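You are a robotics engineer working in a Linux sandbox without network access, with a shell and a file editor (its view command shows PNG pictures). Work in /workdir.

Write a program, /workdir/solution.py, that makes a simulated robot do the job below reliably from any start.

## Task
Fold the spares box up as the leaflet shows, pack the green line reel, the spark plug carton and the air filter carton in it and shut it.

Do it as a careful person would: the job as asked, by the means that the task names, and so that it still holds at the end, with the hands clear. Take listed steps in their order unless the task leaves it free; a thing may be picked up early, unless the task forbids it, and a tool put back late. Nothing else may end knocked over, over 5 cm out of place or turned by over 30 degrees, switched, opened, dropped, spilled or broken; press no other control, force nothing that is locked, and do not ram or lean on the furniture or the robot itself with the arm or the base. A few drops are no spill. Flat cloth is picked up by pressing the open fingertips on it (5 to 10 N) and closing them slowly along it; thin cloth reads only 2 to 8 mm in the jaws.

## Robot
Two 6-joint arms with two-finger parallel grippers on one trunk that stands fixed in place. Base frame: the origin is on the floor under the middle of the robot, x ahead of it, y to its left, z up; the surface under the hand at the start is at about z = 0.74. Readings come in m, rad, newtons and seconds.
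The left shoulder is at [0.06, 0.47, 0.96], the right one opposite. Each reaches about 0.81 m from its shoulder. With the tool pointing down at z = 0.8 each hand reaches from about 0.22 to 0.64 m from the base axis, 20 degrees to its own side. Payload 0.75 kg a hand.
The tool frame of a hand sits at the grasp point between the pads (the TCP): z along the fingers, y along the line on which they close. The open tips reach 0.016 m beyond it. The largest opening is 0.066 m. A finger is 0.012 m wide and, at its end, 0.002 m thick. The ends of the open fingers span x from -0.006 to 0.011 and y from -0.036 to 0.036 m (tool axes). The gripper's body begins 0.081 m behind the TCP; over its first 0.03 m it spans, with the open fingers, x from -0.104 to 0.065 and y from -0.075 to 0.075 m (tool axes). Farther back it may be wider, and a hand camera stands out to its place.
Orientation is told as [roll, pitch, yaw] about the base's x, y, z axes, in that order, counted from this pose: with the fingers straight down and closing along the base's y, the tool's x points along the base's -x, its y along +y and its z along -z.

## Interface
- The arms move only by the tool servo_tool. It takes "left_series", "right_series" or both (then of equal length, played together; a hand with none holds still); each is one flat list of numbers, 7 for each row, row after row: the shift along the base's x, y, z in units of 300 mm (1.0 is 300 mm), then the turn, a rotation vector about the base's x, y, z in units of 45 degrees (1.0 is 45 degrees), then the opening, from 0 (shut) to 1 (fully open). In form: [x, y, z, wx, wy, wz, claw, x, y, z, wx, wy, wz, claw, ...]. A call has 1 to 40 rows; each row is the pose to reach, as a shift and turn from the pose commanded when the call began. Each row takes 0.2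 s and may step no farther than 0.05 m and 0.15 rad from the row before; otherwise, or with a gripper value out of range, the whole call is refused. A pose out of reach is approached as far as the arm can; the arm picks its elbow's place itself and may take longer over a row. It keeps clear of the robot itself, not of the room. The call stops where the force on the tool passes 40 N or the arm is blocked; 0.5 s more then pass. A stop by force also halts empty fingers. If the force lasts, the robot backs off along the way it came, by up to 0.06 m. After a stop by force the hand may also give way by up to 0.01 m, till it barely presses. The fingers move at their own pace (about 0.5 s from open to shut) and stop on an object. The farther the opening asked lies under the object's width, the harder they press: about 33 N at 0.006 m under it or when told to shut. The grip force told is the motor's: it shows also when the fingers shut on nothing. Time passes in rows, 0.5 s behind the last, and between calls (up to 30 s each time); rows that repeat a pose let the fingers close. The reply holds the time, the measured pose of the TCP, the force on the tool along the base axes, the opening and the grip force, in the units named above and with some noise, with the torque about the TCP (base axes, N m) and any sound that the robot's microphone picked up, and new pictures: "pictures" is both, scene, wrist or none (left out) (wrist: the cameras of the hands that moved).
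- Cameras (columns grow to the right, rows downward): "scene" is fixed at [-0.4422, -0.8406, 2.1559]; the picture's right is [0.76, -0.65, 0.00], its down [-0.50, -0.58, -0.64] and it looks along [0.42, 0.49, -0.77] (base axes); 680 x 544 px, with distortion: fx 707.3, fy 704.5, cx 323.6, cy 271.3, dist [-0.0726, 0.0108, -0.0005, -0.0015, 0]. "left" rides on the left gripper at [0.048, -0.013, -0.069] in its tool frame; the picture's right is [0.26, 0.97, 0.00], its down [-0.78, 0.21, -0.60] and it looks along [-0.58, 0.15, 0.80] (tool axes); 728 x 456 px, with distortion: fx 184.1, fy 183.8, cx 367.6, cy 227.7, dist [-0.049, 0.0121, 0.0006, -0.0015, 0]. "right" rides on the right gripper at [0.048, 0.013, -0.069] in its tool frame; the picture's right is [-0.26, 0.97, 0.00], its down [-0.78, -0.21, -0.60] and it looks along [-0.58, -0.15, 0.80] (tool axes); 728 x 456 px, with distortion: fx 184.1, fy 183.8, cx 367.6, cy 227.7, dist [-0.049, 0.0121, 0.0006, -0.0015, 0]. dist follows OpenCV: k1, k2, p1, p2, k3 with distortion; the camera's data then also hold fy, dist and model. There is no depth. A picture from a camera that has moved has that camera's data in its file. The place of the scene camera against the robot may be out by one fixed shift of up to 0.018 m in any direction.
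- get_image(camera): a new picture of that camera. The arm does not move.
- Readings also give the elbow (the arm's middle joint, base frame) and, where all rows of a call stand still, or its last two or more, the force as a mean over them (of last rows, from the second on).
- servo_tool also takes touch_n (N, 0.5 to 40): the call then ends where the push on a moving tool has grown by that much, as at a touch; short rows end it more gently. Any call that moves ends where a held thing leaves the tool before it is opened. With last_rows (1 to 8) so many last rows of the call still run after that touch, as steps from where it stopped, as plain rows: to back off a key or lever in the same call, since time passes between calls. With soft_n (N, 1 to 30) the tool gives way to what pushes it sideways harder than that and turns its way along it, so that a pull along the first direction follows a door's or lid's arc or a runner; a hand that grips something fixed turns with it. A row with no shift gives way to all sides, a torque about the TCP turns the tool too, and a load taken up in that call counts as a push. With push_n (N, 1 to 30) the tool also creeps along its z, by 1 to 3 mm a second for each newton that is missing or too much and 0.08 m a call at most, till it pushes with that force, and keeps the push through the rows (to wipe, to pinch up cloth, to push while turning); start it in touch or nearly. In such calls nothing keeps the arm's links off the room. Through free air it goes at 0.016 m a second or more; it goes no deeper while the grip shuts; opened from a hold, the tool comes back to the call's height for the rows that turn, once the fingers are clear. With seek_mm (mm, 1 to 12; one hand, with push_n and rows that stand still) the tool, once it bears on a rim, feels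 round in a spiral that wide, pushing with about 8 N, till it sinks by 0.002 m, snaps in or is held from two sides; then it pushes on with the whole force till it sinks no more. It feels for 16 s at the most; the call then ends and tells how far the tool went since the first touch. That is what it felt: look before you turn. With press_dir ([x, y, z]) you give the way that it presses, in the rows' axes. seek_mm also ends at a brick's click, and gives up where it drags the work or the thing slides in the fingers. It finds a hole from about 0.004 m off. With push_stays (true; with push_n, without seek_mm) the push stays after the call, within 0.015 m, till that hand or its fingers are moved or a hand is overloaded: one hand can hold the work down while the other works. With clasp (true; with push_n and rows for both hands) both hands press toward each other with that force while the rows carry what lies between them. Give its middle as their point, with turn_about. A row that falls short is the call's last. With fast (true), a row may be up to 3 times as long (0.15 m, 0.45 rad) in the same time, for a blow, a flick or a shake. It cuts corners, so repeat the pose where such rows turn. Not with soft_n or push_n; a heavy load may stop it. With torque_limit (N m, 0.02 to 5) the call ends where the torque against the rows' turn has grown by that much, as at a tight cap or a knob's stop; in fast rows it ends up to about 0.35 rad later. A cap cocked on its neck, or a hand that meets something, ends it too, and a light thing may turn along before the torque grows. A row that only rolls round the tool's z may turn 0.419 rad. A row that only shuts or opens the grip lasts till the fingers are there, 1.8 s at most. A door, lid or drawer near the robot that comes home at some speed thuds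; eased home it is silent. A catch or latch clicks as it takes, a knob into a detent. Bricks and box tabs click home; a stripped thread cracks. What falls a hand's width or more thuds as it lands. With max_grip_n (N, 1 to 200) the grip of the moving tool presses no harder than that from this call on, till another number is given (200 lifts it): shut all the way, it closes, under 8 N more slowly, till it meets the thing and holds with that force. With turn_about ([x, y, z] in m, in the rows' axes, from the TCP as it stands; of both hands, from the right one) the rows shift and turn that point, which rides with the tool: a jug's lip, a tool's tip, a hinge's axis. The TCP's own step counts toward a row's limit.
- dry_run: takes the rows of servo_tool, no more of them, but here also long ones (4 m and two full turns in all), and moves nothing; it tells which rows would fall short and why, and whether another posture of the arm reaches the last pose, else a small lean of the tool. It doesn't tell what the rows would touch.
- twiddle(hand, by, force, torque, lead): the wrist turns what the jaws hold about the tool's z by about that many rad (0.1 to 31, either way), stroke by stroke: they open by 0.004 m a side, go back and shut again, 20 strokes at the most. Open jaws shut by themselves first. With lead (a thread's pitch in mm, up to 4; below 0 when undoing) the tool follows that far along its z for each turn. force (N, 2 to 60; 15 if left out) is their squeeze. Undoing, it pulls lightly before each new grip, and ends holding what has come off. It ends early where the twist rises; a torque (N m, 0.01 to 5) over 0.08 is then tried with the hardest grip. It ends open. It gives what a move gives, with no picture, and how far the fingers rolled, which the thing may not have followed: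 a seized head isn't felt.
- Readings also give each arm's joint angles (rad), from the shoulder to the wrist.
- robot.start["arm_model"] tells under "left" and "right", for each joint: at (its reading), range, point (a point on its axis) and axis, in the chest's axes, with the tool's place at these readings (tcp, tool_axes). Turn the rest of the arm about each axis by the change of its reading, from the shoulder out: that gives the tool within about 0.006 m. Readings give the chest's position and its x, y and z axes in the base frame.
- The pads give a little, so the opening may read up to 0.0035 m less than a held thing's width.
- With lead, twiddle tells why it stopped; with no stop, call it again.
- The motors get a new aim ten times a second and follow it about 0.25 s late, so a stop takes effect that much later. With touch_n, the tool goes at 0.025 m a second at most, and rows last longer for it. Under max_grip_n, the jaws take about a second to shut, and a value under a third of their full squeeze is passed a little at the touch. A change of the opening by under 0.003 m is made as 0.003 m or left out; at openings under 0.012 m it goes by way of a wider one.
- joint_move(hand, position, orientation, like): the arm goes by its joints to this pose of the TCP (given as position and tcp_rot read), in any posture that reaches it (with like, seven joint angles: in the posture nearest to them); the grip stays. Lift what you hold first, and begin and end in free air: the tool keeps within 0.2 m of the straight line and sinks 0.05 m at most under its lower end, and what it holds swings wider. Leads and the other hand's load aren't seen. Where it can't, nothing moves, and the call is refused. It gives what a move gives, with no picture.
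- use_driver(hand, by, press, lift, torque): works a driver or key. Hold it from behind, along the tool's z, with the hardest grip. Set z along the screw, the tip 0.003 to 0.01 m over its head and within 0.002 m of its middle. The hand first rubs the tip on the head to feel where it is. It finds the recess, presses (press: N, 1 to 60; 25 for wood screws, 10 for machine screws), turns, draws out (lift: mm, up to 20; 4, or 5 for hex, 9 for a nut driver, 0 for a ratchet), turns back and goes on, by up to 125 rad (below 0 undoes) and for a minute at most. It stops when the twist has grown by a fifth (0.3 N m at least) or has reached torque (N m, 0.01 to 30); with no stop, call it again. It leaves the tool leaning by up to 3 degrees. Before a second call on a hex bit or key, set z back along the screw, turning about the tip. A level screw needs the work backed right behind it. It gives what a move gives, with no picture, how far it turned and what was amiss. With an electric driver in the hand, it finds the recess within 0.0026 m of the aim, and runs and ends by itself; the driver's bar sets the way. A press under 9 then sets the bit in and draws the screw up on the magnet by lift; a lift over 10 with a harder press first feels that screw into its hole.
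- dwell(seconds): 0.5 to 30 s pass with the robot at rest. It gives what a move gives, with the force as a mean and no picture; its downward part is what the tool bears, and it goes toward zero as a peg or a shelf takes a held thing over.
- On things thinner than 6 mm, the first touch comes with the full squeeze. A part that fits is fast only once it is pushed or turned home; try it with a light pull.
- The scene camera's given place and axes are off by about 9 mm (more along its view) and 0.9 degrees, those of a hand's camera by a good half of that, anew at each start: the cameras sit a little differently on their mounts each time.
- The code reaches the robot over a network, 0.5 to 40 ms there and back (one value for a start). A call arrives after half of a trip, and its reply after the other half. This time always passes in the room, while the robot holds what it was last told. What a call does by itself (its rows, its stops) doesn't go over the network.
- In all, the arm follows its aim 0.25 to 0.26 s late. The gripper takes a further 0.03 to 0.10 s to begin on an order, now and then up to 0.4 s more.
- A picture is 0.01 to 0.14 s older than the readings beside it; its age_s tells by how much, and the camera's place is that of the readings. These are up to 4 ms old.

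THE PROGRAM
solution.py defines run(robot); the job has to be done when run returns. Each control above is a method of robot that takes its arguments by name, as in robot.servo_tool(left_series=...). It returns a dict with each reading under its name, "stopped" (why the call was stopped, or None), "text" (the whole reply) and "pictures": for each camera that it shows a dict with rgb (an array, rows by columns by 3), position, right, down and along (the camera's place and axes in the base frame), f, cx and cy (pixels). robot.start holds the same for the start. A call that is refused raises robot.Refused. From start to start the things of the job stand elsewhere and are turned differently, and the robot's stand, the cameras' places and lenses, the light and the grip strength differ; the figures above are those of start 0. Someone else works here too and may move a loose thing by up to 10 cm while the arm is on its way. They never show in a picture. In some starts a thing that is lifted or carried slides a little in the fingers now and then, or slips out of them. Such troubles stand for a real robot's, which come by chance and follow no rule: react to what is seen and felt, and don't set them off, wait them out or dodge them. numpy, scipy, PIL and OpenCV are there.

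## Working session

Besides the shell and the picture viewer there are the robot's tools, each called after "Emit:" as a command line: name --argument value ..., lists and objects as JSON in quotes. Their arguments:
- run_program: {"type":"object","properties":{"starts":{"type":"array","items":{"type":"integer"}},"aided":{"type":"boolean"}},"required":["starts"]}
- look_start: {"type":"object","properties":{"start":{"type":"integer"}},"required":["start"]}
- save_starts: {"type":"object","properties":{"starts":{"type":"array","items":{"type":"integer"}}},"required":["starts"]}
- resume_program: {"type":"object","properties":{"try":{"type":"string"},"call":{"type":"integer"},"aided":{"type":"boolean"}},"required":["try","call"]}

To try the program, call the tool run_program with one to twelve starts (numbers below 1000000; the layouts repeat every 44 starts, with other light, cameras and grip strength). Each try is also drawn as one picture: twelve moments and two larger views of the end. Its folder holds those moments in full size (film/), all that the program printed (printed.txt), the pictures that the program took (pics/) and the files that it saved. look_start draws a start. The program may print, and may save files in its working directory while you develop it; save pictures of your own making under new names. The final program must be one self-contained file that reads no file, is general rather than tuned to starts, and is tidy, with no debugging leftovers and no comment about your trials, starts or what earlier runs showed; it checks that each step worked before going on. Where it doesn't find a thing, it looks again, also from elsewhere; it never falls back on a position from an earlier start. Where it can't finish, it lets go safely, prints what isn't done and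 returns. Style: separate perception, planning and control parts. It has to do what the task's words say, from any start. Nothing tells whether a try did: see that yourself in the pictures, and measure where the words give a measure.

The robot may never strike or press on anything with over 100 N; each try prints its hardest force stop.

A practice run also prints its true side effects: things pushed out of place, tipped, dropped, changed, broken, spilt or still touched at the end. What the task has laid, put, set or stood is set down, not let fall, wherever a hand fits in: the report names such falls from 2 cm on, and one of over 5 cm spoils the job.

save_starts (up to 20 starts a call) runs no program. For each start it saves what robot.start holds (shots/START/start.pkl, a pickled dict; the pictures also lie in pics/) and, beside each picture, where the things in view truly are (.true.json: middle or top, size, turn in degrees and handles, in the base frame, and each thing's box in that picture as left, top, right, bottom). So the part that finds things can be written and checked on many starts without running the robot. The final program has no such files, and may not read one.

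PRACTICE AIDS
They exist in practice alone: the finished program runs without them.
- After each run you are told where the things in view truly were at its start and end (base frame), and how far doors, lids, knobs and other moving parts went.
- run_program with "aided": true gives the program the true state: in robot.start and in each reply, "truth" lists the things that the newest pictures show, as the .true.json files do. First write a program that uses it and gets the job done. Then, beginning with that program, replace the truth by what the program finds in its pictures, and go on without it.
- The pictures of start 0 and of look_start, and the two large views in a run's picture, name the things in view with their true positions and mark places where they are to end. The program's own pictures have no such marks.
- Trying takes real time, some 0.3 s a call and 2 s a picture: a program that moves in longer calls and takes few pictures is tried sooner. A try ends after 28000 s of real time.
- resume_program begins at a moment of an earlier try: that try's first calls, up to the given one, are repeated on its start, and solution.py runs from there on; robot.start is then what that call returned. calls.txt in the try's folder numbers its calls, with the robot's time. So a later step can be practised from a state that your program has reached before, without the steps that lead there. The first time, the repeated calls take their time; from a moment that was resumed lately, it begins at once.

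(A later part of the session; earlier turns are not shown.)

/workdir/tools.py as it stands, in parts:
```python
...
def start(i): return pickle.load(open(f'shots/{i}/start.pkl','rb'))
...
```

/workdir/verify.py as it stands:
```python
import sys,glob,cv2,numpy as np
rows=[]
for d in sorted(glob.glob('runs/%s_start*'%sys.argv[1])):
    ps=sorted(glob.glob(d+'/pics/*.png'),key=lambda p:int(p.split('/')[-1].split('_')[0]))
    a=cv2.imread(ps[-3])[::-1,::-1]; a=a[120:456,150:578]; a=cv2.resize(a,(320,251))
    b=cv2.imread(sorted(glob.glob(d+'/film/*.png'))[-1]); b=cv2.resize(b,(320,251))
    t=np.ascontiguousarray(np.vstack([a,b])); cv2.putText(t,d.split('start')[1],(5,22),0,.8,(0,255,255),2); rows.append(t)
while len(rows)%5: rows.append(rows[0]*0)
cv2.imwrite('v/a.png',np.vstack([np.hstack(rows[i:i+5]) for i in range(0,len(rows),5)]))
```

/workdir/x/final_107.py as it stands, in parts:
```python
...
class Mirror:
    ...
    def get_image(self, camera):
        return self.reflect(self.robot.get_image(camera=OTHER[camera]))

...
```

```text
truly, at the start (base frame, m): spares box middle [0.333, -0.122, 0.741], turned 174.0 degrees; green line reel middle [0.235, 0.107, 0.749], turned -84.0 degrees; spares box inside top [0.333, -0.123, 0.743], turned 174.0 degrees; spark plug carton middle [0.3, 0.1, 0.749], turned -94.0 degrees; air filter carton middle [0.441, 0.15, 0.748], turned -98.0 degrees; spares box inner wall middle [0.348, 0.023, 0.741], turned to 0.0 degrees (shut 90.0, open 0.0); spares box wall top middle [0.345, -0.002, 0.741], turned to -0.0 degrees (shut 90.0, open 0.0); spares box front wall middle [0.343, -0.028, 0.741], turned to -0.0 degrees (shut 90.0, open 0.0); spares box right front ear middle [0.239, -0.015, 0.741], turned to -0.0 degrees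 (shut 90.0, open 0.0); spares box back wall middle [0.324, -0.215, 0.741], turned to -0.0 degrees (shut 90.0, open 0.0); spares box right side middle [0.23, -0.111, 0.741], turned to 0.0 degrees (shut 90.0, open 0.0); spares box left side middle [0.437, -0.132, 0.741], turned to 0.0 degrees (shut 90.0, open 0.0); spares box right back ear middle [0.221, -0.205, 0.741], turned to 0.0 degrees (shut 90.0, open 0.0); spares box left front ear middle [0.446, -0.036, 0.741], turned to -0.0 degrees (shut 90.0, open 0.0); spares box left back ear middle [0.428, -0.225, 0.741], turned to 0.0 degrees (shut 90.0, open 0.0); spares box leaflet middle [0.587, -0.162, 0.873], turned -92.0 degrees
truly, at the end (base frame, m): spares box inside top [0.356, 0.031, 0.743], turned -176.0 degrees; spares box wall top middle [0.351, 0.101, 0.787], turned to 90.4 degrees (shut 90.0, open 0.0); spares box front wall middle [0.351, 0.105, 0.764], turned to 89.4 degrees (shut 90.0, open 0.0); spares box inner wall middle [0.352, 0.098, 0.764], turned to 88.7 degrees (shut 90.0, open 0.0); spares box lid flap middle [0.352, 0.093, 0.762], turned to 84.6 degrees (shut 90.0, open 0.0); spares box right front ear middle [0.298, 0.097, 0.764], turned to 89.6 degrees (shut 90.0, open 0.0); spares box lid middle [0.357, 0.026, 0.783], turned to 95.0 degrees (shut 90.0, open 0.0); spares box back wall middle [0.362, -0.039, 0.764], turned to 87.8 degrees (shut 90.0, open 0.0); spares box left side middle [0.437, 0.039, 0.764], turned to 91.6 degrees (shut 90.0, open 0.0); spares box right lid wing middle [0.282, 0.023, 0.766], turned to 96.3 degrees (shut 90.0, open 0.0); spares box right side middle [0.275, 0.027, 0.764], turned to 89.6 degrees (shut 90.0, open 0.0); spares box leaflet middle [0.587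, -0.162, 0.873], turned -92.0 degrees
truly, parts that move: spares box inner wall turns from 90 (shut) to 0 (open) degrees: 0 at the start, -0.1 to 122.3 on the way, 88.7 at the end; spares box wall top turns from 90 (shut) to 0 (open) degrees: -0 at the start, -0.1 to 92.9 on the way, 90.4 at the end; spares box front wall turns from 90 (shut) to 0 (open) degrees: -0 at the start, -0 to 90.6 on the way, 89.4 at the end; spares box right front ear turns from 90 (shut) to 0 (open) degrees: -0 at the start, -26.3 to 151.5 on the way, 89.6 at the end; spares box back wall turns from 90 (shut) to 0 (open) degrees: -0 at the start, -0.6 to 90.6 on the way, 87.8 at the end; spares box right side turns from 90 (shut) to 0 (open) degrees: 0 at the start, 0 to 145.6 on the way, 89.6 at the end; spares box left side turns from 90 (shut) to 0 (open) degrees: 0 at the start, 0 to 146.9 on the way, 91.6 at the end; spares box right back ear turns from 90 (shut) to 0 (open) degrees: 0 at the start, -26.3 to 158.9 on the way, 89.4 at the end

start 262: the program ran to its end; ended at 991 s after 564 calls; force stops 1, the hardest at 40 N; side effects: none; picture: runs/107_start262/film.png
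truly, at the start (base frame, m): spares box middle [0.386, -0.076, 0.741], turned 162.0 degrees; green line reel middle [0.305, 0.137, 0.749], turned -74.0 degrees; spares box inside top [0.386, -0.078, 0.743], turned 162.0 degrees; spark plug carton middle [0.394, 0.154, 0.749], turned -102.0 degrees; air filter carton middle [0.459, 0.188, 0.748], turned -74.0 degrees; spares box inner wall middle [0.432, 0.062, 0.741], turned to 0.0 degrees (shut 90.0, open 0.0); spares box right front ear middle [0.318, 0.049, 0.741], turned to -0.0 degrees (shut 90.0, open 0.0); spares box back wall middle [0.356, -0.165, 0.741], turned to -0.0 degrees (shut 90.0, open 0.0); spares box wall top middle [0.424, 0.038, 0.741], turned to -0.0 degrees (shut 90.0, open 0.0); spares box right side middle [0.287, -0.043, 0.741], turned to 0.0 degrees (shut 90.0, open 0.0); spares box right back ear middle [0.258, -0.132, 0.741], turned to 0.0 degrees (shut 90.0, open 0.0); spares box front wall middle [0.416, 0.014, 0.741], turned to -0.0 degrees (shut 90.0, open 0.0); spares box left side middle [0.485, -0.109, 0.741], turned to 0.0 degrees (shut 90.0, open 0.0); spares box lid middle [0.328, -0.25, 0.741], turned to -0.0 degrees (shut 90.0, open 0.0); spares box left back ear middle [0.455, -0.198, 0.741], turned to 0.0 degrees (shut 90.0, open 0.0); spares box right lid wing middle [0.238, -0.223, 0.741], turned to 0.0 degrees (shut 90.0, open 0.0)
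truly, at the end (base frame, m): spares box middle [0.36, 0.03, 0.741], turned -169.0 degrees; spares box inside top [0.361, 0.029, 0.743], turned -169.0 degrees; spares box wall top middle [0.347, 0.098, 0.787], turned to 88.4 degrees (shut 90.0, open 0.0); spares box front wall middle [0.347, 0.101, 0.764], turned to 89.4 degrees (shut 90.0, open 0.0); spares box inner wall middle [0.348, 0.094, 0.765], turned to 90.7 degrees (shut 90.0, open 0.0); spares box lid flap middle [0.349, 0.089, 0.762], turned to 84.2 degrees (shut 90.0, open 0.0); spares box lid middle [0.362, 0.023, 0.783], turned to 95.4 degrees (shut 90.0, open 0.0); spares box back wall middle [0.374, -0.041, 0.764], turned to 87.4 degrees (shut 90.0, open 0.0); spares box left side middle [0.44, 0.045, 0.764], turned to 91.6 degrees (shut 90.0, open 0.0); spares box right lid wing middle [0.288, 0.011, 0.766], turned to 96.9 degrees (shut 90.0, open 0.0); spares box right side middle [0.281, 0.015, 0.764], turned to 91.4 degrees (shut 90.0, open 0.0); spares box leaflet middle [0.643, -0.167, 0.873], turned -101.0 degrees; orange t-shirt middle [0.534, -0.572, 0.777], its own corners (two of the hem, then the upper outer ends) [[0.463, -0.571, 0.741], [0.533, -0.558, 0.742], [0.586, -0.661, 0.741], [0.485, -0.497, 0.742]], the middle of its top edge [0.623, -0.583, 0.745], 18% lying open
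truly, parts that move: spares box inner wall turns from 90 (shut) to 0 (open) degrees: 0 at the start, 0 to 122.6 on the way, 90.7 at the end; spares box right front ear turns from 90 (shut) to 0 (open) degrees: -0 at the start, -27.9 to 149.6 on the way, 89.6 at the end; spares box back wall turns from 90 (shut) to 0 (open) degrees: -0 at the start, -0.6 to 90.7 on the way, 87.4 at the end; spares box wall top turns from 90 (shut) to 0 (open) degrees: -0 at the start, -10.2 to 90.3 on the way, 88.4 at the end; spares box right side turns from 90 (shut) to 0 (open) degrees: 0 at the start, 0 to 146.7 on the way, 91.4 at the end; spares box right back ear turns from 90 (shut) to 0 (open) degrees: 0 at the start, -27.9 to 160.5 on the way, 89.5 at the end; spares box front wall turns from 90 (shut) to 0 (open) degrees: -0 at the start, -0 to 90.7 on the way, 89.4 at the end; spares box left side turns from 90 (shut) to 0 (open) degrees: 0 at the start, 0 to 142.5 on the way, 91.6 at the end

start 275: the program ran to its end; ended at 969 s after 566 calls; force stops 0; side effects: none; picture: runs/107_start275/film.png
truly, at the start (base frame, m): spares box middle [0.333, -0.069, 0.741], turned 170.0 degrees; green line reel middle [0.23, 0.14, 0.749], turned -102.0 degrees; spares box inside top [0.332, -0.071, 0.743], turned 170.0 degrees; spark plug carton middle [0.345, 0.21, 0.749], turned -102.0 degrees; air filter carton middle [0.443, 0.18, 0.748], turned -87.0 degrees; spares box inner wall middle [0.359, 0.074, 0.741], turned to 0.0 degrees (shut 90.0, open 0.0); spares box wall top middle [0.354, 0.049, 0.741], turned to -0.0 degrees (shut 90.0, open 0.0); spares box right side middle [0.23, -0.051, 0.741], turned to 0.0 degrees (shut 90.0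, open 0.0); spares box right back ear middle [0.214, -0.143, 0.741], turned to 0.0 degrees (shut 90.0, open 0.0); spares box back wall middle [0.316, -0.162, 0.741], turned to -0.0 degrees (shut 90.0, open 0.0); spares box front wall middle [0.35, 0.023, 0.741], turned to -0.0 degrees (shut 90.0, open 0.0); spares box right front ear middle [0.248, 0.045, 0.741], turned to -0.0 degrees (shut 90.0, open 0.0); spares box right lid wing middle [0.207, -0.235, 0.741], turned to 0.0 degrees (shut 90.0, open 0.0); spares box lid middle [0.3, -0.25, 0.741], turned to -0.0 degrees (shut 90.0, open 0.0); spares box left side middle [0.435, -0.088, 0.741], turned to 0.0 degrees (shut 90.0, open 0.0); spares box left back ear middle [0.418, -0.18, 0.741], turned to 0.0 degrees (shut 90.0, open 0.0)
truly, at the end (base frame, m): spares box middle [0.36, 0.029, 0.741], turned -172.0 degrees; spares box inside top [0.36, 0.027, 0.743], turned -172.0 degrees; spares box wall top middle [0.35, 0.097, 0.787], turned to 90.1 degrees (shut 90.0, open 0.0); spares box front wall middle [0.349, 0.1, 0.764], turned to 89.4 degrees (shut 90.0, open 0.0); spares box inner wall middle [0.35, 0.093, 0.764], turned to 89.0 degrees (shut 90.0, open 0.0); spares box lid flap middle [0.351, 0.088, 0.762], turned to 84.4 degrees (shut 90.0, open 0.0); spares box right front ear middle [0.298, 0.089, 0.763], turned to 89.6 degrees (shut 90.0, open 0.0); spares box back wall middle [0.37, -0.043, 0.764], turned to 87.4 degrees (shut 90.0, open 0.0); spares box lid middle [0.361, 0.022, 0.783], turned to 95.2 degrees (shut 90.0, open 0.0); spares box left side middle [0.44, 0.04, 0.764], turned to 91.6 degrees (shut 90.0, open 0.0); spares box right lid wing middle [0.285, 0.013, 0.766], turned to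 94.5 degrees (shut 90.0, open 0.0); spares box right side middle [0.28, 0.017, 0.764], turned to 91.6 degrees (shut 90.0, open 0.0); spares box leaflet middle [0.598, -0.159, 0.873], turned -100.0 degrees; orange t-shirt middle [0.484, -0.572, 0.777], its own corners (two of the hem, then the upper outer ends) [[0.412, -0.571, 0.741], [0.483, -0.558, 0.742], [0.536, -0.661, 0.741], [0.435, -0.498, 0.742]], the middle of its top edge [0.573, -0.583, 0.745], 18% lying open
truly, parts that move: spares box inner wall turns from 90 (shut) to 0 (open) degrees: 0 at the start, 0 to 122 on the way, 89 at the end; spares box wall top turns from 90 (shut) to 0 (open) degrees: -0 at the start, -0.1 to 92.6 on the way, 90.1 at the end; spares box right side turns from 90 (shut) to 0 (open) degrees: 0 at the start, 0 to 144.9 on the way, 91.6 at the end; spares box right back ear turns from 90 (shut) to 0 (open) degrees: 0 at the start, -24.3 to 161 on the way, 89.7 at the end; spares box back wall turns from 90 (shut) to 0 (open) degrees: -0 at the start, -0.6 to 90.7 on the way, 87.4 at the end; spares box front wall turns from 90 (shut) to 0 (open) degrees: -0 at the start, -0 to 90.6 on the way, 89.4 at the end; spares box right front ear turns from 90 (shut) to 0 (open) degrees: -0 at the start, -24.4 to 151.9 on the way, 89.6 at the end; spares box right lid wing turns from 90 (shut) to 0 (open) degrees: 0 at the start, 0 to 163.5 on the way, 94.5 at the end
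```

```bash
cd /workdir && cmp solution.py x/final_107.py && echo same; cat runs/107_*/printed.txt | wc -c; for d in runs/107_*; do echo "$d dwells $(grep -c dwell $d/calls.txt) jumps: $(grep joint_move $d/calls.txt | cut -d' ' -f1 | tr '\n' ' ')"; done; grep -hv "servo_tool$\|get_image$\|dwell$\|joint_move$" runs/107_*/calls.txt | head; for s in 259 262 260; do echo $s; grep "dwell\|joint_move" runs/107_start$s/calls.txt | tr '\n' ';'; echo; done; python3 verify.py 107
```

```text
same
0
runs/107_start220 dwells 15 jumps: 1 3 271 466 469 490 493 
runs/107_start230 dwells 13 jumps: 1 3 274 
runs/107_start250 dwells 13 jumps: 1 3 279 
runs/107_start254 dwells 13 jumps: 1 3 270 
runs/107_start256 dwells 13 jumps: 1 3 290 
runs/107_start257 dwells 13 jumps: 1 3 282 
runs/107_start258 dwells 13 jumps: 1 3 275 
runs/107_start259 dwells 13 jumps: 1 3 262 265 306 448 
runs/107_start260 dwells 13 jumps: 1 3 273 
runs/107_start261 dwells 14 jumps: 1 3 59 62 309 
runs/107_start262 dwells 13 jumps: 1 3 247 250 291 
runs/107_start275 dwells 14 jumps: 1 3 29 32 245 262 
259
1 1.4 s joint_move;3 3.1 s joint_move;121 169.1 s dwell;160 241.5 s dwell;197 308.7 s dwell;219 351.9 s dwell;253 415.7 s dwell;262 436.6 s joint_move;265 440.3 s joint_move;306 506.7 s joint_move;343 563.4 s dwell;365 609.1 s dwell;396 670.5 s dwell;448 759.2 s joint_move;481 821.8 s dwell;512 880.1 s dwell;534 920.9 s dwell;539 943.4 s dwell;651 1150.3 s dwell;
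262
1 1.0 s joint_move;3 3.1 s joint_move;103 146.9 s dwell;150 224.9 s dwell;186 289.0 s dwell;208 332.3 s dwell;240 394.6 s dwell;247 412.4 s joint_move;250 416.2 s joint_move;291 481.5 s joint_move;308 515.5 s dwell;330 559.7 s dwell;358 617.7 s dwell;401 693.0 s dwell;429 748.5 s dwell;450 786.3 s dwell;455 809.0 s dwell;562 990.6 s dwell;
260
1 1.2 s joint_move;3 3.3 s joint_move;121 175.0 s dwell;170 255.6 s dwell;192 303.3 s dwell;213 345.6 s dwell;248 408.8 s dwell;273 456.8 s joint_move;308 511.4 s dwell;330 556.5 s dwell;361 619.0 s dwell;404 695.2 s dwell;435 753.6 s dwell;457 791.8 s dwell;462 814.8 s dwell;578 997.2 s dwell;
```

View /workdir/v/a.png

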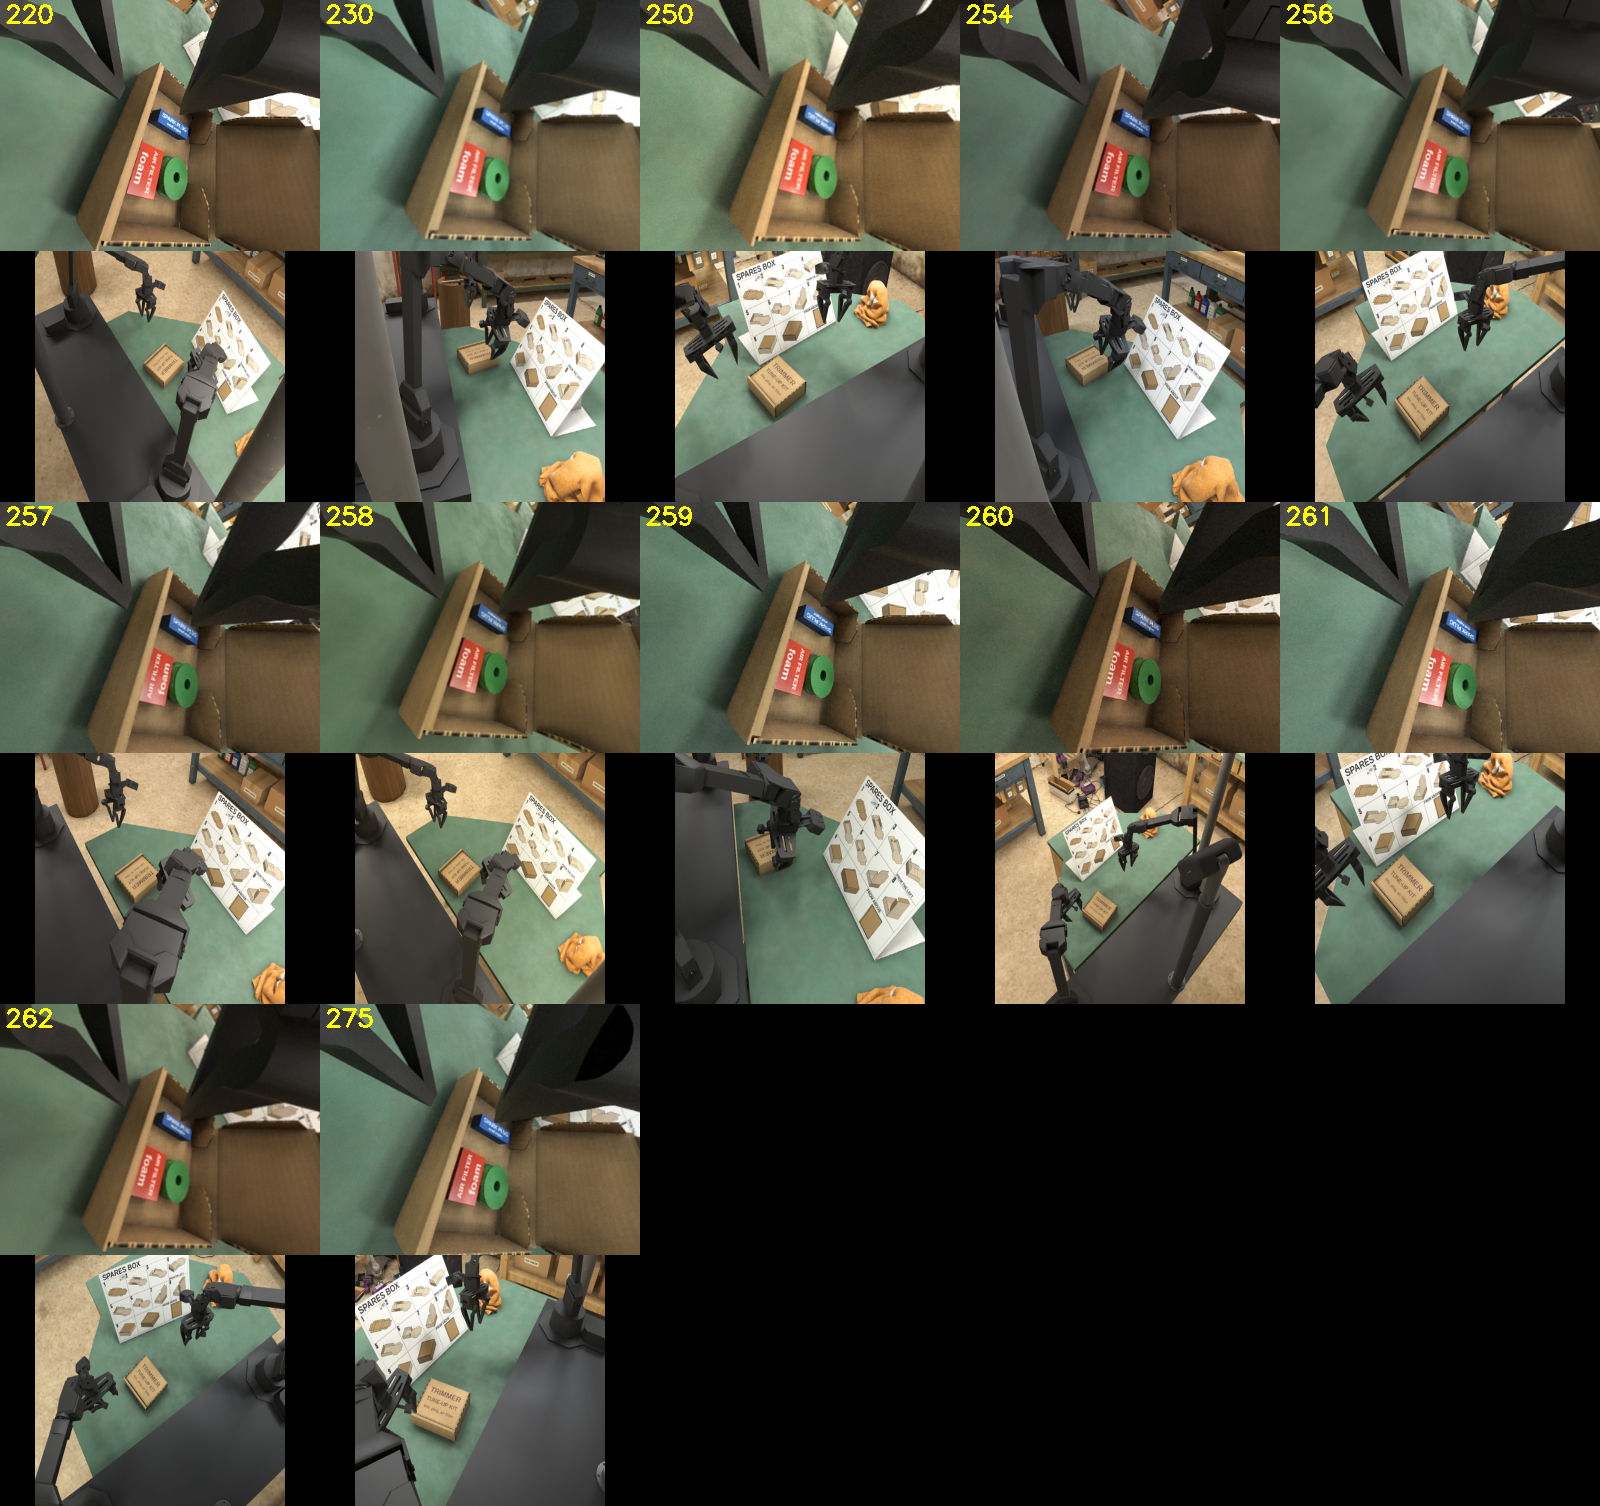

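```bash
cd /workdir; for s in 220 261 275; do echo $s; grep "dwell\|joint_move" runs/107_start$s/calls.txt | tr '\n' ';'; echo; done; sed -n 436,452p runs/107_start259/calls.txt | tr '\n' ';'; echo; sed -n 252,266p runs/107_start259/calls.txt | tr '\n' ';'; echo; sed -n 238,251p runs/107_start262/calls.txt | tr '\n' ';'; echo;  sed -n 236,248p runs/107_start275/calls.txt | tr '\n' ';'
cat > solution.py <<'E'
def run(robot):
    print(robot.start.get('stopped'))
    print(robot.start['text'])
    robot.get_image(camera='left')
    robot.get_image(camera='right')
E
```

```text
220
1 1.0 s joint_move;3 3.2 s joint_move;122 171.8 s dwell;150 228.6 s dwell;186 293.2 s dwell;208 336.4 s dwell;243 400.9 s dwell;271 449.9 s joint_move;306 504.1 s dwell;328 549.7 s dwell;359 610.3 s dwell;389 670.1 s dwell;417 726.8 s dwell;437 763.8 s dwell;442 786.6 s dwell;464 816.5 s dwell;466 818.9 s joint_move;469 821.7 s joint_move;488 842.1 s dwell;490 844.5 s joint_move;493 847.3 s joint_move;604 1025.9 s dwell;
261
1 1.3 s joint_move;3 3.0 s joint_move;57 70.8 s dwell;59 73.2 s joint_move;62 78.8 s joint_move;136 189.4 s dwell;187 272.8 s dwell;209 321.0 s dwell;231 364.8 s dwell;283 447.4 s dwell;309 494.5 s joint_move;328 528.3 s dwell;350 573.0 s dwell;380 631.6 s dwell;426 708.8 s dwell;457 766.7 s dwell;479 804.5 s dwell;484 827.7 s dwell;600 1014.2 s dwell;
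275
1 1.0 s joint_move;3 3.1 s joint_move;27 42.2 s dwell;29 44.6 s joint_move;32 53.6 s joint_move;107 157.5 s dwell;155 234.7 s dwell;177 282.5 s dwell;199 325.5 s dwell;232 386.7 s dwell;245 412.7 s joint_move;262 438.2 s joint_move;297 489.6 s dwell;319 534.6 s dwell;350 594.2 s dwell;398 673.0 s dwell;429 731.2 s dwell;451 768.8 s dwell;456 791.5 s dwell;564 968.9 s dwell;
436 742.6 s servo_tool;437 742.6 s get_image;438 744.7 s servo_tool;439 745.4 s servo_tool;440 746.2 s servo_tool;441 747.3 s servo_tool;442 749.9 s servo_tool;443 753.2 s servo_tool;444 755.2 s servo_tool;445 755.9 s servo_tool;446 755.9 s get_image;447 758.4 s servo_tool;448 759.2 s joint_move;449 763.3 s servo_tool;450 765.5 s servo_tool;451 772.5 s servo_tool;452 773.4 s servo_tool;
252 413.1 s servo_tool;253 415.7 s dwell;254 418.2 s servo_tool;255 424.0 s servo_tool;256 424.0 s get_image;257 425.1 s servo_tool;258 425.8 s servo_tool;259 431.7 s servo_tool;260 434.1 s servo_tool;261 435.8 s servo_tool;262 436.6 s joint_move;263 438.1 s servo_tool;264 439.6 s servo_tool;265 440.3 s joint_move;266 444.7 s servo_tool;
238 391.2 s servo_tool;239 392.1 s servo_tool;240 394.6 s dwell;241 397.2 s servo_tool;242 402.9 s servo_tool;243 402.9 s get_image;244 404.2 s servo_tool;245 410.2 s servo_tool;246 411.7 s servo_tool;247 412.4 s joint_move;248 414.0 s servo_tool;249 415.5 s servo_tool;250 416.2 s joint_move;251 420.3 s servo_tool;
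236 395.4 s servo_tool;237 396.3 s servo_tool;238 397.0 s servo_tool;239 404.4 s servo_tool;240 405.3 s servo_tool;241 406.0 s servo_tool;242 408.9 s servo_tool;243 409.8 s servo_tool;244 412.0 s servo_tool;245 412.7 s joint_move;246 414.4 s servo_tool;247 414.4 s get_image;248 415.3 s servo_tool;
```

Emit:
resume_program --try "107_start262" --call 245

```text
start 262: the program ran to its end; ended at 410 s after 2 calls; force stops 1, the hardest at 40 N; side effects: spares box is still touched; spares box front is still touched; spares box roll is still touched; spares box inner is still touched; picture: runs/108_start262/film.png
truly, at the start (base frame, m): spares box middle [0.386, -0.076, 0.741], turned 162.0 degrees; green line reel middle [0.305, 0.137, 0.749], turned -74.0 degrees; spares box inside top [0.386, -0.078, 0.743], turned 162.0 degrees; spark plug carton middle [0.394, 0.154, 0.749], turned -102.0 degrees; air filter carton middle [0.459, 0.188, 0.748], turned -74.0 degrees; spares box inner wall middle [0.432, 0.062, 0.741], turned to 0.0 degrees (shut 90.0, open 0.0); spares box right front ear middle [0.318, 0.049, 0.741], turned to -0.0 degrees (shut 90.0, open 0.0); spares box back wall middle [0.356, -0.165, 0.741], turned to -0.0 degrees (shut 90.0, open 0.0); spares box wall top middle [0.424, 0.038, 0.741], turned to -0.0 degrees (shut 90.0, open 0.0); spares box right side middle [0.287, -0.043, 0.741], turned to 0.0 degrees (shut 90.0, open 0.0); spares box right back ear middle [0.258, -0.132, 0.741], turned to 0.0 degrees (shut 90.0, open 0.0); spares box front wall middle [0.416, 0.014, 0.741], turned to -0.0 degrees (shut 90.0, open 0.0); spares box left side middle [0.485, -0.109, 0.741], turned to 0.0 degrees (shut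 90.0, open 0.0); spares box lid middle [0.328, -0.25, 0.741], turned to -0.0 degrees (shut 90.0, open 0.0); spares box left back ear middle [0.455, -0.198, 0.741], turned to 0.0 degrees (shut 90.0, open 0.0); spares box right lid wing middle [0.238, -0.223, 0.741], turned to 0.0 degrees (shut 90.0, open 0.0)
truly, at the end (base frame, m): spares box middle [0.359, 0.011, 0.741], turned -177.0 degrees; green line reel middle [0.381, 0.245, 0.749], turned -74.0 degrees; spares box inside top [0.359, 0.009, 0.743], turned -177.0 degrees; spark plug carton middle [0.38, 0.334, 0.749], turned -100.0 degrees; air filter carton middle [0.471, 0.245, 0.748], turned -74.0 degrees; spares box back wall middle [0.364, -0.083, 0.742], turned to 0.0 degrees (shut 90.0, open 0.0); spares box inner wall middle [0.356, 0.063, 0.801], turned to 78.0 degrees (shut 90.0, open 0.0); spares box wall top middle [0.355, 0.083, 0.79], turned to -10.2 degrees (shut 90.0, open 0.0); spares box front wall middle [0.355, 0.082, 0.764], turned to 90.3 degrees (shut 90.0, open 0.0); spares box left side middle [0.444, 0.016, 0.764], turned to 81.8 degrees (shut 90.0, open 0.0); spares box left back ear middle [0.45, -0.078, 0.763], turned to -3.1 degrees (shut 90.0, open 0.0); spares box right back ear middle [0.275, -0.087, 0.763], turned to -11.9 degrees (shut 90.0, open 0.0); spares box right side middle [0.275, 0.006, 0.764], turned to 84.1 degrees (shut 90.0, open 0.0); spares box right front ear middle [0.3, 0.076, 0.767], turned to 89.8 degrees (shut 90.0, open 0.0); spares box lid middle [0.369, -0.172, 0.742], turned to -0.0 degrees (shut 90.0, open 0.0); spares box left lid wing middle [0.463, -0.17, 0.742], turned to 0.1 degrees (shut 90.0, open 0.0)
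truly, parts that move: spares box inner wall turns from 90 (shut) to 0 (open) degrees: 0 at the start, 0 to 78 on the way, 78 at the end; spares box right front ear turns from 90 (shut) to 0 (open) degrees: -0 at the start, -27.9 to 149.6 on the way, 89.8 at the end; spares box back wall turns from 90 (shut) to 0 (open) degrees: -0 at the start, -0 to 0.1 on the way, 0 at the end; spares box wall top turns from 90 (shut) to 0 (open) degrees: -0 at the start, -10.2 to 6.1 on the way, -10.2 at the end; spares box right side turns from 90 (shut) to 0 (open) degrees: 0 at the start, 0 to 146.7 on the way, 84.1 at the end; spares box right back ear turns from 90 (shut) to 0 (open) degrees: 0 at the start, -27.9 to 0 on the way, -11.9 at the end; spares box front wall turns from 90 (shut) to 0 (open) degrees: -0 at the start, -0 to 90.4 on the way, 90.3 at the end; spares box left side turns from 90 (shut) to 0 (open) degrees: 0 at the start, 0 to 142.5 on the way, 81.8 at the end
stopped in row 26 (left hand): the force on the tool passed its limit at 40 N (the readings are from after the stop); the commanded pose is now the measured one
t: 410.2
left_position: [0.3989, 0.0694, 0.8081]
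left_tcp_rot: [-0.511, 0.171, -0.113]
left_contact_force: [1.1, 1.4, 1.7]
left_ft_torque: [0.26, -0.11, -0.04]
left_width: 0.0477
left_grasp_force: 29.0
left_joint angles: [0.681, 0.707, 0.0, 1.464, 0.661, 0.929, 0.216]
left_elbow: [0.247, 0.3189, 1.1492]
right_position: [0.3701, -0.0517, 0.7614]
right_tcp_rot: [-0.049, 0.518, -1.597]
right_contact_force: [0.3, -1.5, 3.0]
right_ft_torque: [-0.04, 0.06, 0.05]
right_width: 0.0601
right_grasp_force: 0.0
right_joint angles: [0.789, 0.707, 0.0, 1.66, 0.791, 0.557, 1.735]
right_elbow: [0.2291, -0.2999, 1.1492]
left joints allow a turn about the tool's z of: [3.142, -2.793]
chest position: [-0.0002, -0.0, 0.96]
chest axes: [[1.0, 0.0, 0.0002], [0.0, 1.0, 0.0], [-0.0002, 0.0, 1.0]]
stops so far: 1, the hardest at 40 N
stopped in row 26 (left hand): the force on the tool passed its limit at 40 N (the readings are from after the stop); the commanded pose is now the measured one
```

Emit:
resume_program --try "107_start259" --call 260

```text
start 259: the program ran to its end; ended at 434 s after 2 calls; force stops 1, the hardest at 40 N; side effects: spares box is still touched; spares box front is still touched; spares box roll is still touched; spares box inner is still touched; picture: runs/109_start259/film.png
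truly, at the start (base frame, m): spares box middle [0.376, -0.147, 0.741], turned 163.0 degrees; green line reel middle [0.263, 0.135, 0.749], turned -111.0 degrees; spares box inside top [0.376, -0.148, 0.743], turned 163.0 degrees; spark plug carton middle [0.401, 0.093, 0.749], turned -90.0 degrees; air filter carton middle [0.481, 0.143, 0.748], turned -67.0 degrees; spares box front wall middle [0.404, -0.057, 0.741], turned to -0.0 degrees (shut 90.0, open 0.0); spares box left side middle [0.476, -0.178, 0.741], turned to 0.0 degrees (shut 90.0, open 0.0); spares box wall top middle [0.412, -0.032, 0.741], turned to -0.0 degrees (shut 90.0, open 0.0); spares box left front ear middle [0.504, -0.085, 0.741], turned to -0.0 degrees (shut 90.0, open 0.0); spares box back wall middle [0.348, -0.237, 0.741], turned to -0.0 degrees (shut 90.0, open 0.0); spares box right side middle [0.277, -0.116, 0.741], turned to 0.0 degrees (shut 90.0, open 0.0); spares box inner wall middle [0.42, -0.008, 0.741], turned to 0.0 degrees (shut 90.0, open 0.0); spares box right front ear middle [0.306, -0.024, 0.741], turned to -0.0 degrees (shut 90.0, open 0.0); spares box left back ear middle [0.448, -0.267, 0.741], turned to 0.0 degrees (shut 90.0, open 0.0); spares box right back ear middle [0.249, -0.205, 0.741], turned to 0.0 degrees (shut 90.0, open 0.0); spares box leaflet middle [0.638, -0.246, 0.873], turned -86.0 degrees
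truly, at the end (base frame, m): spares box middle [0.359, 0.014, 0.741], turned -177.0 degrees; green line reel middle [0.382, 0.271, 0.749], turned -112.0 degrees; spares box inside top [0.36, 0.013, 0.743], turned -177.0 degrees; spark plug carton middle [0.292, 0.27, 0.749], turned -90.0 degrees; air filter carton middle [0.461, 0.269, 0.748], turned -66.0 degrees; spares box back wall middle [0.364, -0.08, 0.742], turned to 0.0 degrees (shut 90.0, open 0.0); spares box inner wall middle [0.356, 0.074, 0.796], turned to 91.8 degrees (shut 90.0, open 0.0); spares box wall top middle [0.355, 0.095, 0.789], turned to 0.1 degrees (shut 90.0, open 0.0); spares box front wall middle [0.356, 0.09, 0.764], turned to 79.3 degrees (shut 90.0, open 0.0); spares box left side middle [0.444, 0.019, 0.764], turned to 81.9 degrees (shut 90.0, open 0.0); spares box left back ear middle [0.45, -0.075, 0.764], turned to -1.8 degrees (shut 90.0, open 0.0); spares box right back ear middle [0.275, -0.083, 0.763], turned to -14.3 degrees (shut 90.0, open 0.0); spares box right side middle [0.276, 0.01, 0.764], turned to 85.4 degrees (shut 90.0, open 0.0); spares box right front ear middle [0.301, 0.081, 0.766], turned to 88.1 degrees (shut 90.0, open 0.0); spares box lid middle [0.369, -0.169, 0.742], turned to -0.0 degrees (shut 90.0, open 0.0); spares box left lid wing middle [0.463, -0.167, 0.742], turned to 0.1 degrees (shut 90.0, open 0.0)
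truly, parts that move: spares box front wall turns from 90 (shut) to 0 (open) degrees: -0 at the start, -0 to 91.2 on the way, 79.3 at the end; spares box left side turns from 90 (shut) to 0 (open) degrees: 0 at the start, 0 to 142.1 on the way, 81.9 at the end; spares box wall top turns from 90 (shut) to 0 (open) degrees: -0 at the start, -8.6 to 5.8 on the way, 0.1 at the end; spares box left front ear turns from 90 (shut) to 0 (open) degrees: -0 at the start, -16.6 to 148.9 on the way, 87.5 at the end; spares box back wall turns from 90 (shut) to 0 (open) degrees: -0 at the start, -0 to 0.1 on the way, 0 at the end; spares box right side turns from 90 (shut) to 0 (open) degrees: 0 at the start, 0 to 148.5 on the way, 85.4 at the end; spares box inner wall turns from 90 (shut) to 0 (open) degrees: 0 at the start, 0 to 91.8 on the way, 91.8 at the end; spares box right front ear turns from 90 (shut) to 0 (open) degrees: -0 at the start, -35.9 to 150.3 on the way, 88.1 at the end
stopped in row 10 (left hand): the force on the tool passed its limit at 40 N (the readings are from after the stop); the commanded pose is now the measured one
t: 434.1
left_position: [0.4018, 0.0751, 0.8039]
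left_tcp_rot: [-0.272, 0.208, -0.016]
left_contact_force: [0.0, 0.6, 3.6]
left_ft_torque: [0.18, -0.08, -0.12]
left_width: 0.0466
left_grasp_force: 19.5
left_joint angles: [0.73, 0.759, 0.0, 1.312, 0.389, 1.075, 0.553]
left_elbow: [0.2459, 0.303, 1.137]
right_position: [0.3679, -0.0495, 0.7613]
right_tcp_rot: [-0.064, 0.503, -1.634]
right_contact_force: [-1.6, -2.4, 3.8]
right_ft_torque: [0.03, 0.09, 0.02]
right_width: 0.0598
right_grasp_force: 0.1
right_joint angles: [0.799, 0.709, 0.0, 1.653, 0.754, 0.557, 1.81]
right_elbow: [0.2271, -0.2979, 1.1489]
left joints allow a turn about the tool's z of: [3.491, -2.443]
chest position: [-0.0003, 0.0001, 0.9598]
chest axes: [[1.0, 0.0, 0.0001], [0.0, 1.0, 0.0], [-0.0001, 0.0, 1.0]]
stops so far: 1, the hardest at 40 N
stopped in row 10 (left hand): the force on the tool passed its limit at 40 N (the readings are from after the stop); the commanded pose is now the measured one
```

```bash
cd /workdir && cp solution.py x/probe.py && cp x/final_107.py solution.py; for d in $(ls -d runs/* | sort | tail -2); do echo $d; cat $d/printed.txt; ls $d/pics; done
```

```text
runs/108_start262
stopped in row 26 (left hand): the force on the tool passed its limit at 40 N (the readings are from after the stop); the commanded pose is now the measured one
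t: 410.2
left_position: [0.3989, 0.0694, 0.8081]
left_tcp_rot: [-0.511, 0.171, -0.113]
left_contact_force: [1.1, 1.4, 1.7]
left_ft_torque: [0.26, -0.11, -0.04]
left_width: 0.0477
left_grasp_force: 29.0
left_joint angles: [0.681, 0.707, 0.0, 1.464, 0.661, 0.929, 0.216]
left_elbow: [0.247, 0.3189, 1.1492]
right_position: [0.3701, -0.0517, 0.7614]
right_tcp_rot: [-0.049, 0.518, -1.597]
right_contact_force: [0.3, -1.5, 3.0]
right_ft_torque: [-0.04, 0.06, 0.05]
right_width: 0.0601
right_grasp_force: 0.0
right_joint angles: [0.789, 0.707, 0.0, 1.66, 0.791, 0.557, 1.735]
right_elbow: [0.2291, -0.2999, 1.1492]
left joints allow a turn about the tool's z of: [3.142, -2.793]
chest position: [-0.0002, -0.0, 0.96]
chest axes: [[1.0, 0.0, 0.0002], [0.0, 1.0, 0.0], [-0.0002, 0.0, 1.0]]
stops so far: 1, the hardest at 40 N
stopped in row 26 (left hand): the force on the tool passed its limit at 40 N (the readings are from after the stop); the commanded pose is now the measured one
285_left.json
285_left.png
286_right.json
286_right.png
runs/109_start259
stopped in row 10 (left hand): the force on the tool passed its limit at 40 N (the readings are from after the stop); the commanded pose is now the measured one
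t: 434.1
left_position: [0.4018, 0.0751, 0.8039]
left_tcp_rot: [-0.272, 0.208, -0.016]
left_contact_force: [0.0, 0.6, 3.6]
left_ft_torque: [0.18, -0.08, -0.12]
left_width: 0.0466
left_grasp_force: 19.5
left_joint angles: [0.73, 0.759, 0.0, 1.312, 0.389, 1.075, 0.553]
left_elbow: [0.2459, 0.303, 1.137]
right_position: [0.3679, -0.0495, 0.7613]
right_tcp_rot: [-0.064, 0.503, -1.634]
right_contact_force: [-1.6, -2.4, 3.8]
right_ft_torque: [0.03, 0.09, 0.02]
right_width: 0.0598
right_grasp_force: 0.1
right_joint angles: [0.799, 0.709, 0.0, 1.653, 0.754, 0.557, 1.81]
right_elbow: [0.2271, -0.2979, 1.1489]
left joints allow a turn about the tool's z of: [3.491, -2.443]
chest position: [-0.0003, 0.0001, 0.9598]
chest axes: [[1.0, 0.0, 0.0001], [0.0, 1.0, 0.0], [-0.0001, 0.0, 1.0]]
stops so far: 1, the hardest at 40 N
stopped in row 10 (left hand): the force on the tool passed its limit at 40 N (the readings are from after the stop); the commanded pose is now the measured one
300_left.json
300_left.png
301_right.json
301_right.png
```

```bash
cd /workdir && cp x/probe.py solution.py; sed -n 18,34p runs/107_start275/calls.txt | tr '\n' ';'; echo; sed -n 48,64p runs/107_start261/calls.txt | tr '\n' ';'; echo; sed -n 452,496p runs/107_start220/calls.txt | tr '\n' ';'; echo; ls runs/107_start220/pics | grep png | awk -F_ '$1>490 && $1<600' | tr '\n' ' '; sed -n '/^class FrontWall/,/^class BackWall/p' p/3_planning.py
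```

```text
18 30.3 s servo_tool;19 30.3 s get_image;20 31.1 s servo_tool;21 32.2 s servo_tool;22 35.1 s servo_tool;23 38.6 s servo_tool;24 39.3 s servo_tool;25 40.2 s servo_tool;26 41.2 s servo_tool;27 42.2 s dwell;28 43.9 s servo_tool;29 44.6 s joint_move;30 52.0 s servo_tool;31 52.9 s servo_tool;32 53.6 s joint_move;33 54.3 s servo_tool;34 55.0 s servo_tool;
48 59.4 s get_image;49 60.4 s servo_tool;50 60.4 s get_image;51 61.7 s servo_tool;52 62.4 s servo_tool;53 63.1 s servo_tool;54 64.2 s servo_tool;55 67.5 s servo_tool;56 69.8 s servo_tool;57 70.8 s dwell;58 72.5 s servo_tool;59 73.2 s joint_move;60 77.1 s servo_tool;61 78.0 s servo_tool;62 78.8 s joint_move;63 79.5 s servo_tool;64 80.2 s servo_tool;
452 802.9 s get_image;453 804.2 s servo_tool;454 805.7 s servo_tool;455 805.7 s get_image;456 806.6 s servo_tool;457 806.6 s get_image;458 807.4 s servo_tool;459 808.1 s servo_tool;460 808.8 s servo_tool;461 809.9 s servo_tool;462 813.2 s servo_tool;463 815.5 s servo_tool;464 816.5 s dwell;465 818.2 s servo_tool;466 818.9 s joint_move;467 820.0 s servo_tool;468 821.0 s servo_tool;469 821.7 s joint_move;470 822.4 s servo_tool;471 823.1 s servo_tool;472 823.8 s servo_tool;473 824.5 s servo_tool;474 825.2 s servo_tool;475 825.2 s get_image;476 825.2 s get_image;477 829.2 s servo_tool;478 830.7 s servo_tool;479 830.7 s get_image;480 831.6 s servo_tool;481 831.6 s get_image;482 832.4 s servo_tool;483 833.1 s servo_tool;484 833.8 s servo_tool;485 834.9 s servo_tool;486 837.8 s servo_tool;487 841.1 s servo_tool;488 842.1 s dwell;489 843.8 s servo_tool;490 844.5 s joint_move;491 845.6 s servo_tool;492 846.5 s servo_tool;493 847.3 s joint_move;494 848.0 s servo_tool;495 848.9 s servo_tool;496 849.6 s servo_tool;
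497_left.png 498_right.png 501_left.png 502_right.png 505_left.png 507_left.png 526_left.png 527_right.png 530_left.png 532_left.png 551_left.png 552_right.png 555_left.png 557_left.png 573_left.png 574_right.png 577_left.png 578_right.png 581_left.png 583_left.png class FrontWall(Flick):
    """The front wall is raised and its inner wall rolled over the ears, pinched there, and pressed home.

    A crease softens once it has been bent far, and then takes up all further bending. So the inner wall is first
    gripped by its faces and led along a way that bends its own crease, and then the front wall's."""

    ENOUGH, PARTS, CREASED = 11, ('front', 'top', 'inner'), (32, 5, 48)
    hand, hold = 'left', hold('right', (0, -50, FACE), 28)
    result, least = {'front': 90, 'top': 90, 'inner': 90}, {'front': 84, 'top': 75}

    def __init__(self):
        super().__init__((0, 120), (0, 1), 45, stance(tilt=12))

    def bent(self, *angles):
        return dict(zip(self.PARTS, angles))

    def edge(self, angles):
        _, v, z = panel_point('inner', angles, 0, 165)
        return v - self.hinge[1], max(z, 0)

    def lifted_outcomes(self):
        return [self.bent(*angle * vec(0.04, 0.2, 0.76)) for angle in range(0, 50, 3)]

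    def outcomes(self):
        creased = [self.bent(front, top, inner) for front in range(0, 71, 8) for top, inner in (
            (5, 25), (5, 37), (5, 49), (5, 61), (22, 5), (22, 40), (22, 69), (45, 65), (65, 5), (82, 8))]
        return [self.result, self.bent(*self.CREASED)] + creased + self.lifted_outcomes()[::2]

    @staticmethod
    def is_creased(angles):
        return angles['front'] > 16 and angles['inner'] > 28

    def gripping(self, angles, width=0, distance=18, force=(0, 0, 0)):
        _, v, z = panel_point('inner', self.bent(*angles), 0, 123.5 + distance)
        return way((0, v, z), stance(tilt=90 - sum(angles)), width, force=force)

    def graspable(self, angles):
        """If the inner wall is still low, the lower finger will wedge it up this far."""
        front, top, inner = (angles[name] for name in self.PARTS)
        return front, top, max(inner, 48 - front - top)

    def reaching(self, angles):
        """From above to where the outer finger is under the edge, and on to the grip."""
        hover, grip = (self.gripping(self.graspable(angles), *pose) for pose in ((FULL_OPENING, 72), (30, 19)))
        distance, height = self.edge(angles)
        under = [way((0, self.hinge[1] + distance + out, max(height - 14, 4)), grip.pose[:3, :3], FULL_OPENING, 1)
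                 for out in (10, -5 * (height < 35))]
        return [hover, *under, grip]

    def creasing(self):
        """The push keeps the narrow top strip flat on the table while the inner wall is turned up."""
        turning = [self.gripping((0, 0, inner), force=(0, 12, -22)) for inner in sweep(41, 108, 7)]
        raising = [self.gripping((front, 0, 108 - front), force=(0, -6 * sin(front), -5 * sin(front)))
                   for front in sweep(0, 70, 7)]
        return [self.gripping((0, 0, 48))] + turning + raising

    def releasing(self):
        return [self.gripping((36, 4, 54), *grip) for grip in ((0, 18), (34, 18), (34, 18), (34, 70))]

    @staticmethod
    def behind(front, push=0):
        """The outer finger behind the front wall; the inner one is held so high that the inner wall passes under it."""
        _, v, z = panel_point('front', {'front': front}, 0, 108, -FACE)
        return way((40, v, z), stance(0, 15, np.interp(front, (25, 70), (54, 68))), FULL_OPENING, 1,
                   (0, -push * sin(front), push * cos(front)))

    def entry(self, angles):
        """From outside and above to before the gap under the front wall."""
        under = self.behind(max(angles['front'] - 16, 10))
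        return [in_frame(frame(origin=vec(0, v, z) * MM), under) for v, z in ((50, 50), (16, 0))]

    def rise(self, angles):
        """Short of upright, where the wall would lever the ears inward and under the inner wall."""
        first = max(angles['front'] - 16, 10)
        return [self.behind(first)] + [self.behind(front, min((front - first) / 6, 4)) for front in sweep(first, 78, 8)]

    @staticmethod
    def roll():
        """The inner finger takes the inner wall down and round, while the outer one keeps the front wall up."""
        return [way((40, v, z), stance(0, 15, tilt), (outer - v) / cos(tilt), -1, (0, -push, -press))
                for v, z, tilt, outer, push, press in (
                    (58, 78, 62, 81, 4, 0), (54, 67, 51, 81, 3, 0), (49, 56, 37, 80, 3, 1), (44, 48, 31, 78, 2, 1),
                    (41, 40, 30, 76, 0, 2), (44, 32, 28, 74, 0, 3), (51, 25, 25, 74, 0, 4))]

    @staticmethod
    def pinch():
        """The hand comes upright with its fingers told to shut on the double wall."""
        return [way((40, 73, 16), stance(0, 15, tilt), width, 1, (0, 0, -press))._replace(width=0)
                for tilt, press, width in ((25, 5, 18), (25, 5, 18), (15, 8, 13), (5, 10, 9), (0, 8, 9))]

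    @staticmethod
    def on_ridge(height, press=0, width=0):
        return way((-55, 66, height), stance(-90, 15, -8), width, force=(0, -0.1 * press, -press))

    def key_ways(self):
        return [self.at(self.length + 5, 0, 13), self.gripping((70, 0, 38)), self.roll()[4], self.pinch()[-1]]

    def needs(self):
        return super().needs() + [('right', self.on_ridge(47, 30))]


def on_lid(back, lid, distance, tilt, off=0, push=0, press=0):
    """The shut right fingertips on the lid's outside, at a distance from its hinge."""
    point = panel_point('lid', {'back': back, 'lid': lid}, 0, -116.5 - distance, -FACE - off)
    return way(point, stance(tilt=-tilt), force=(0, push, -press))


class BackWall(Step):
```

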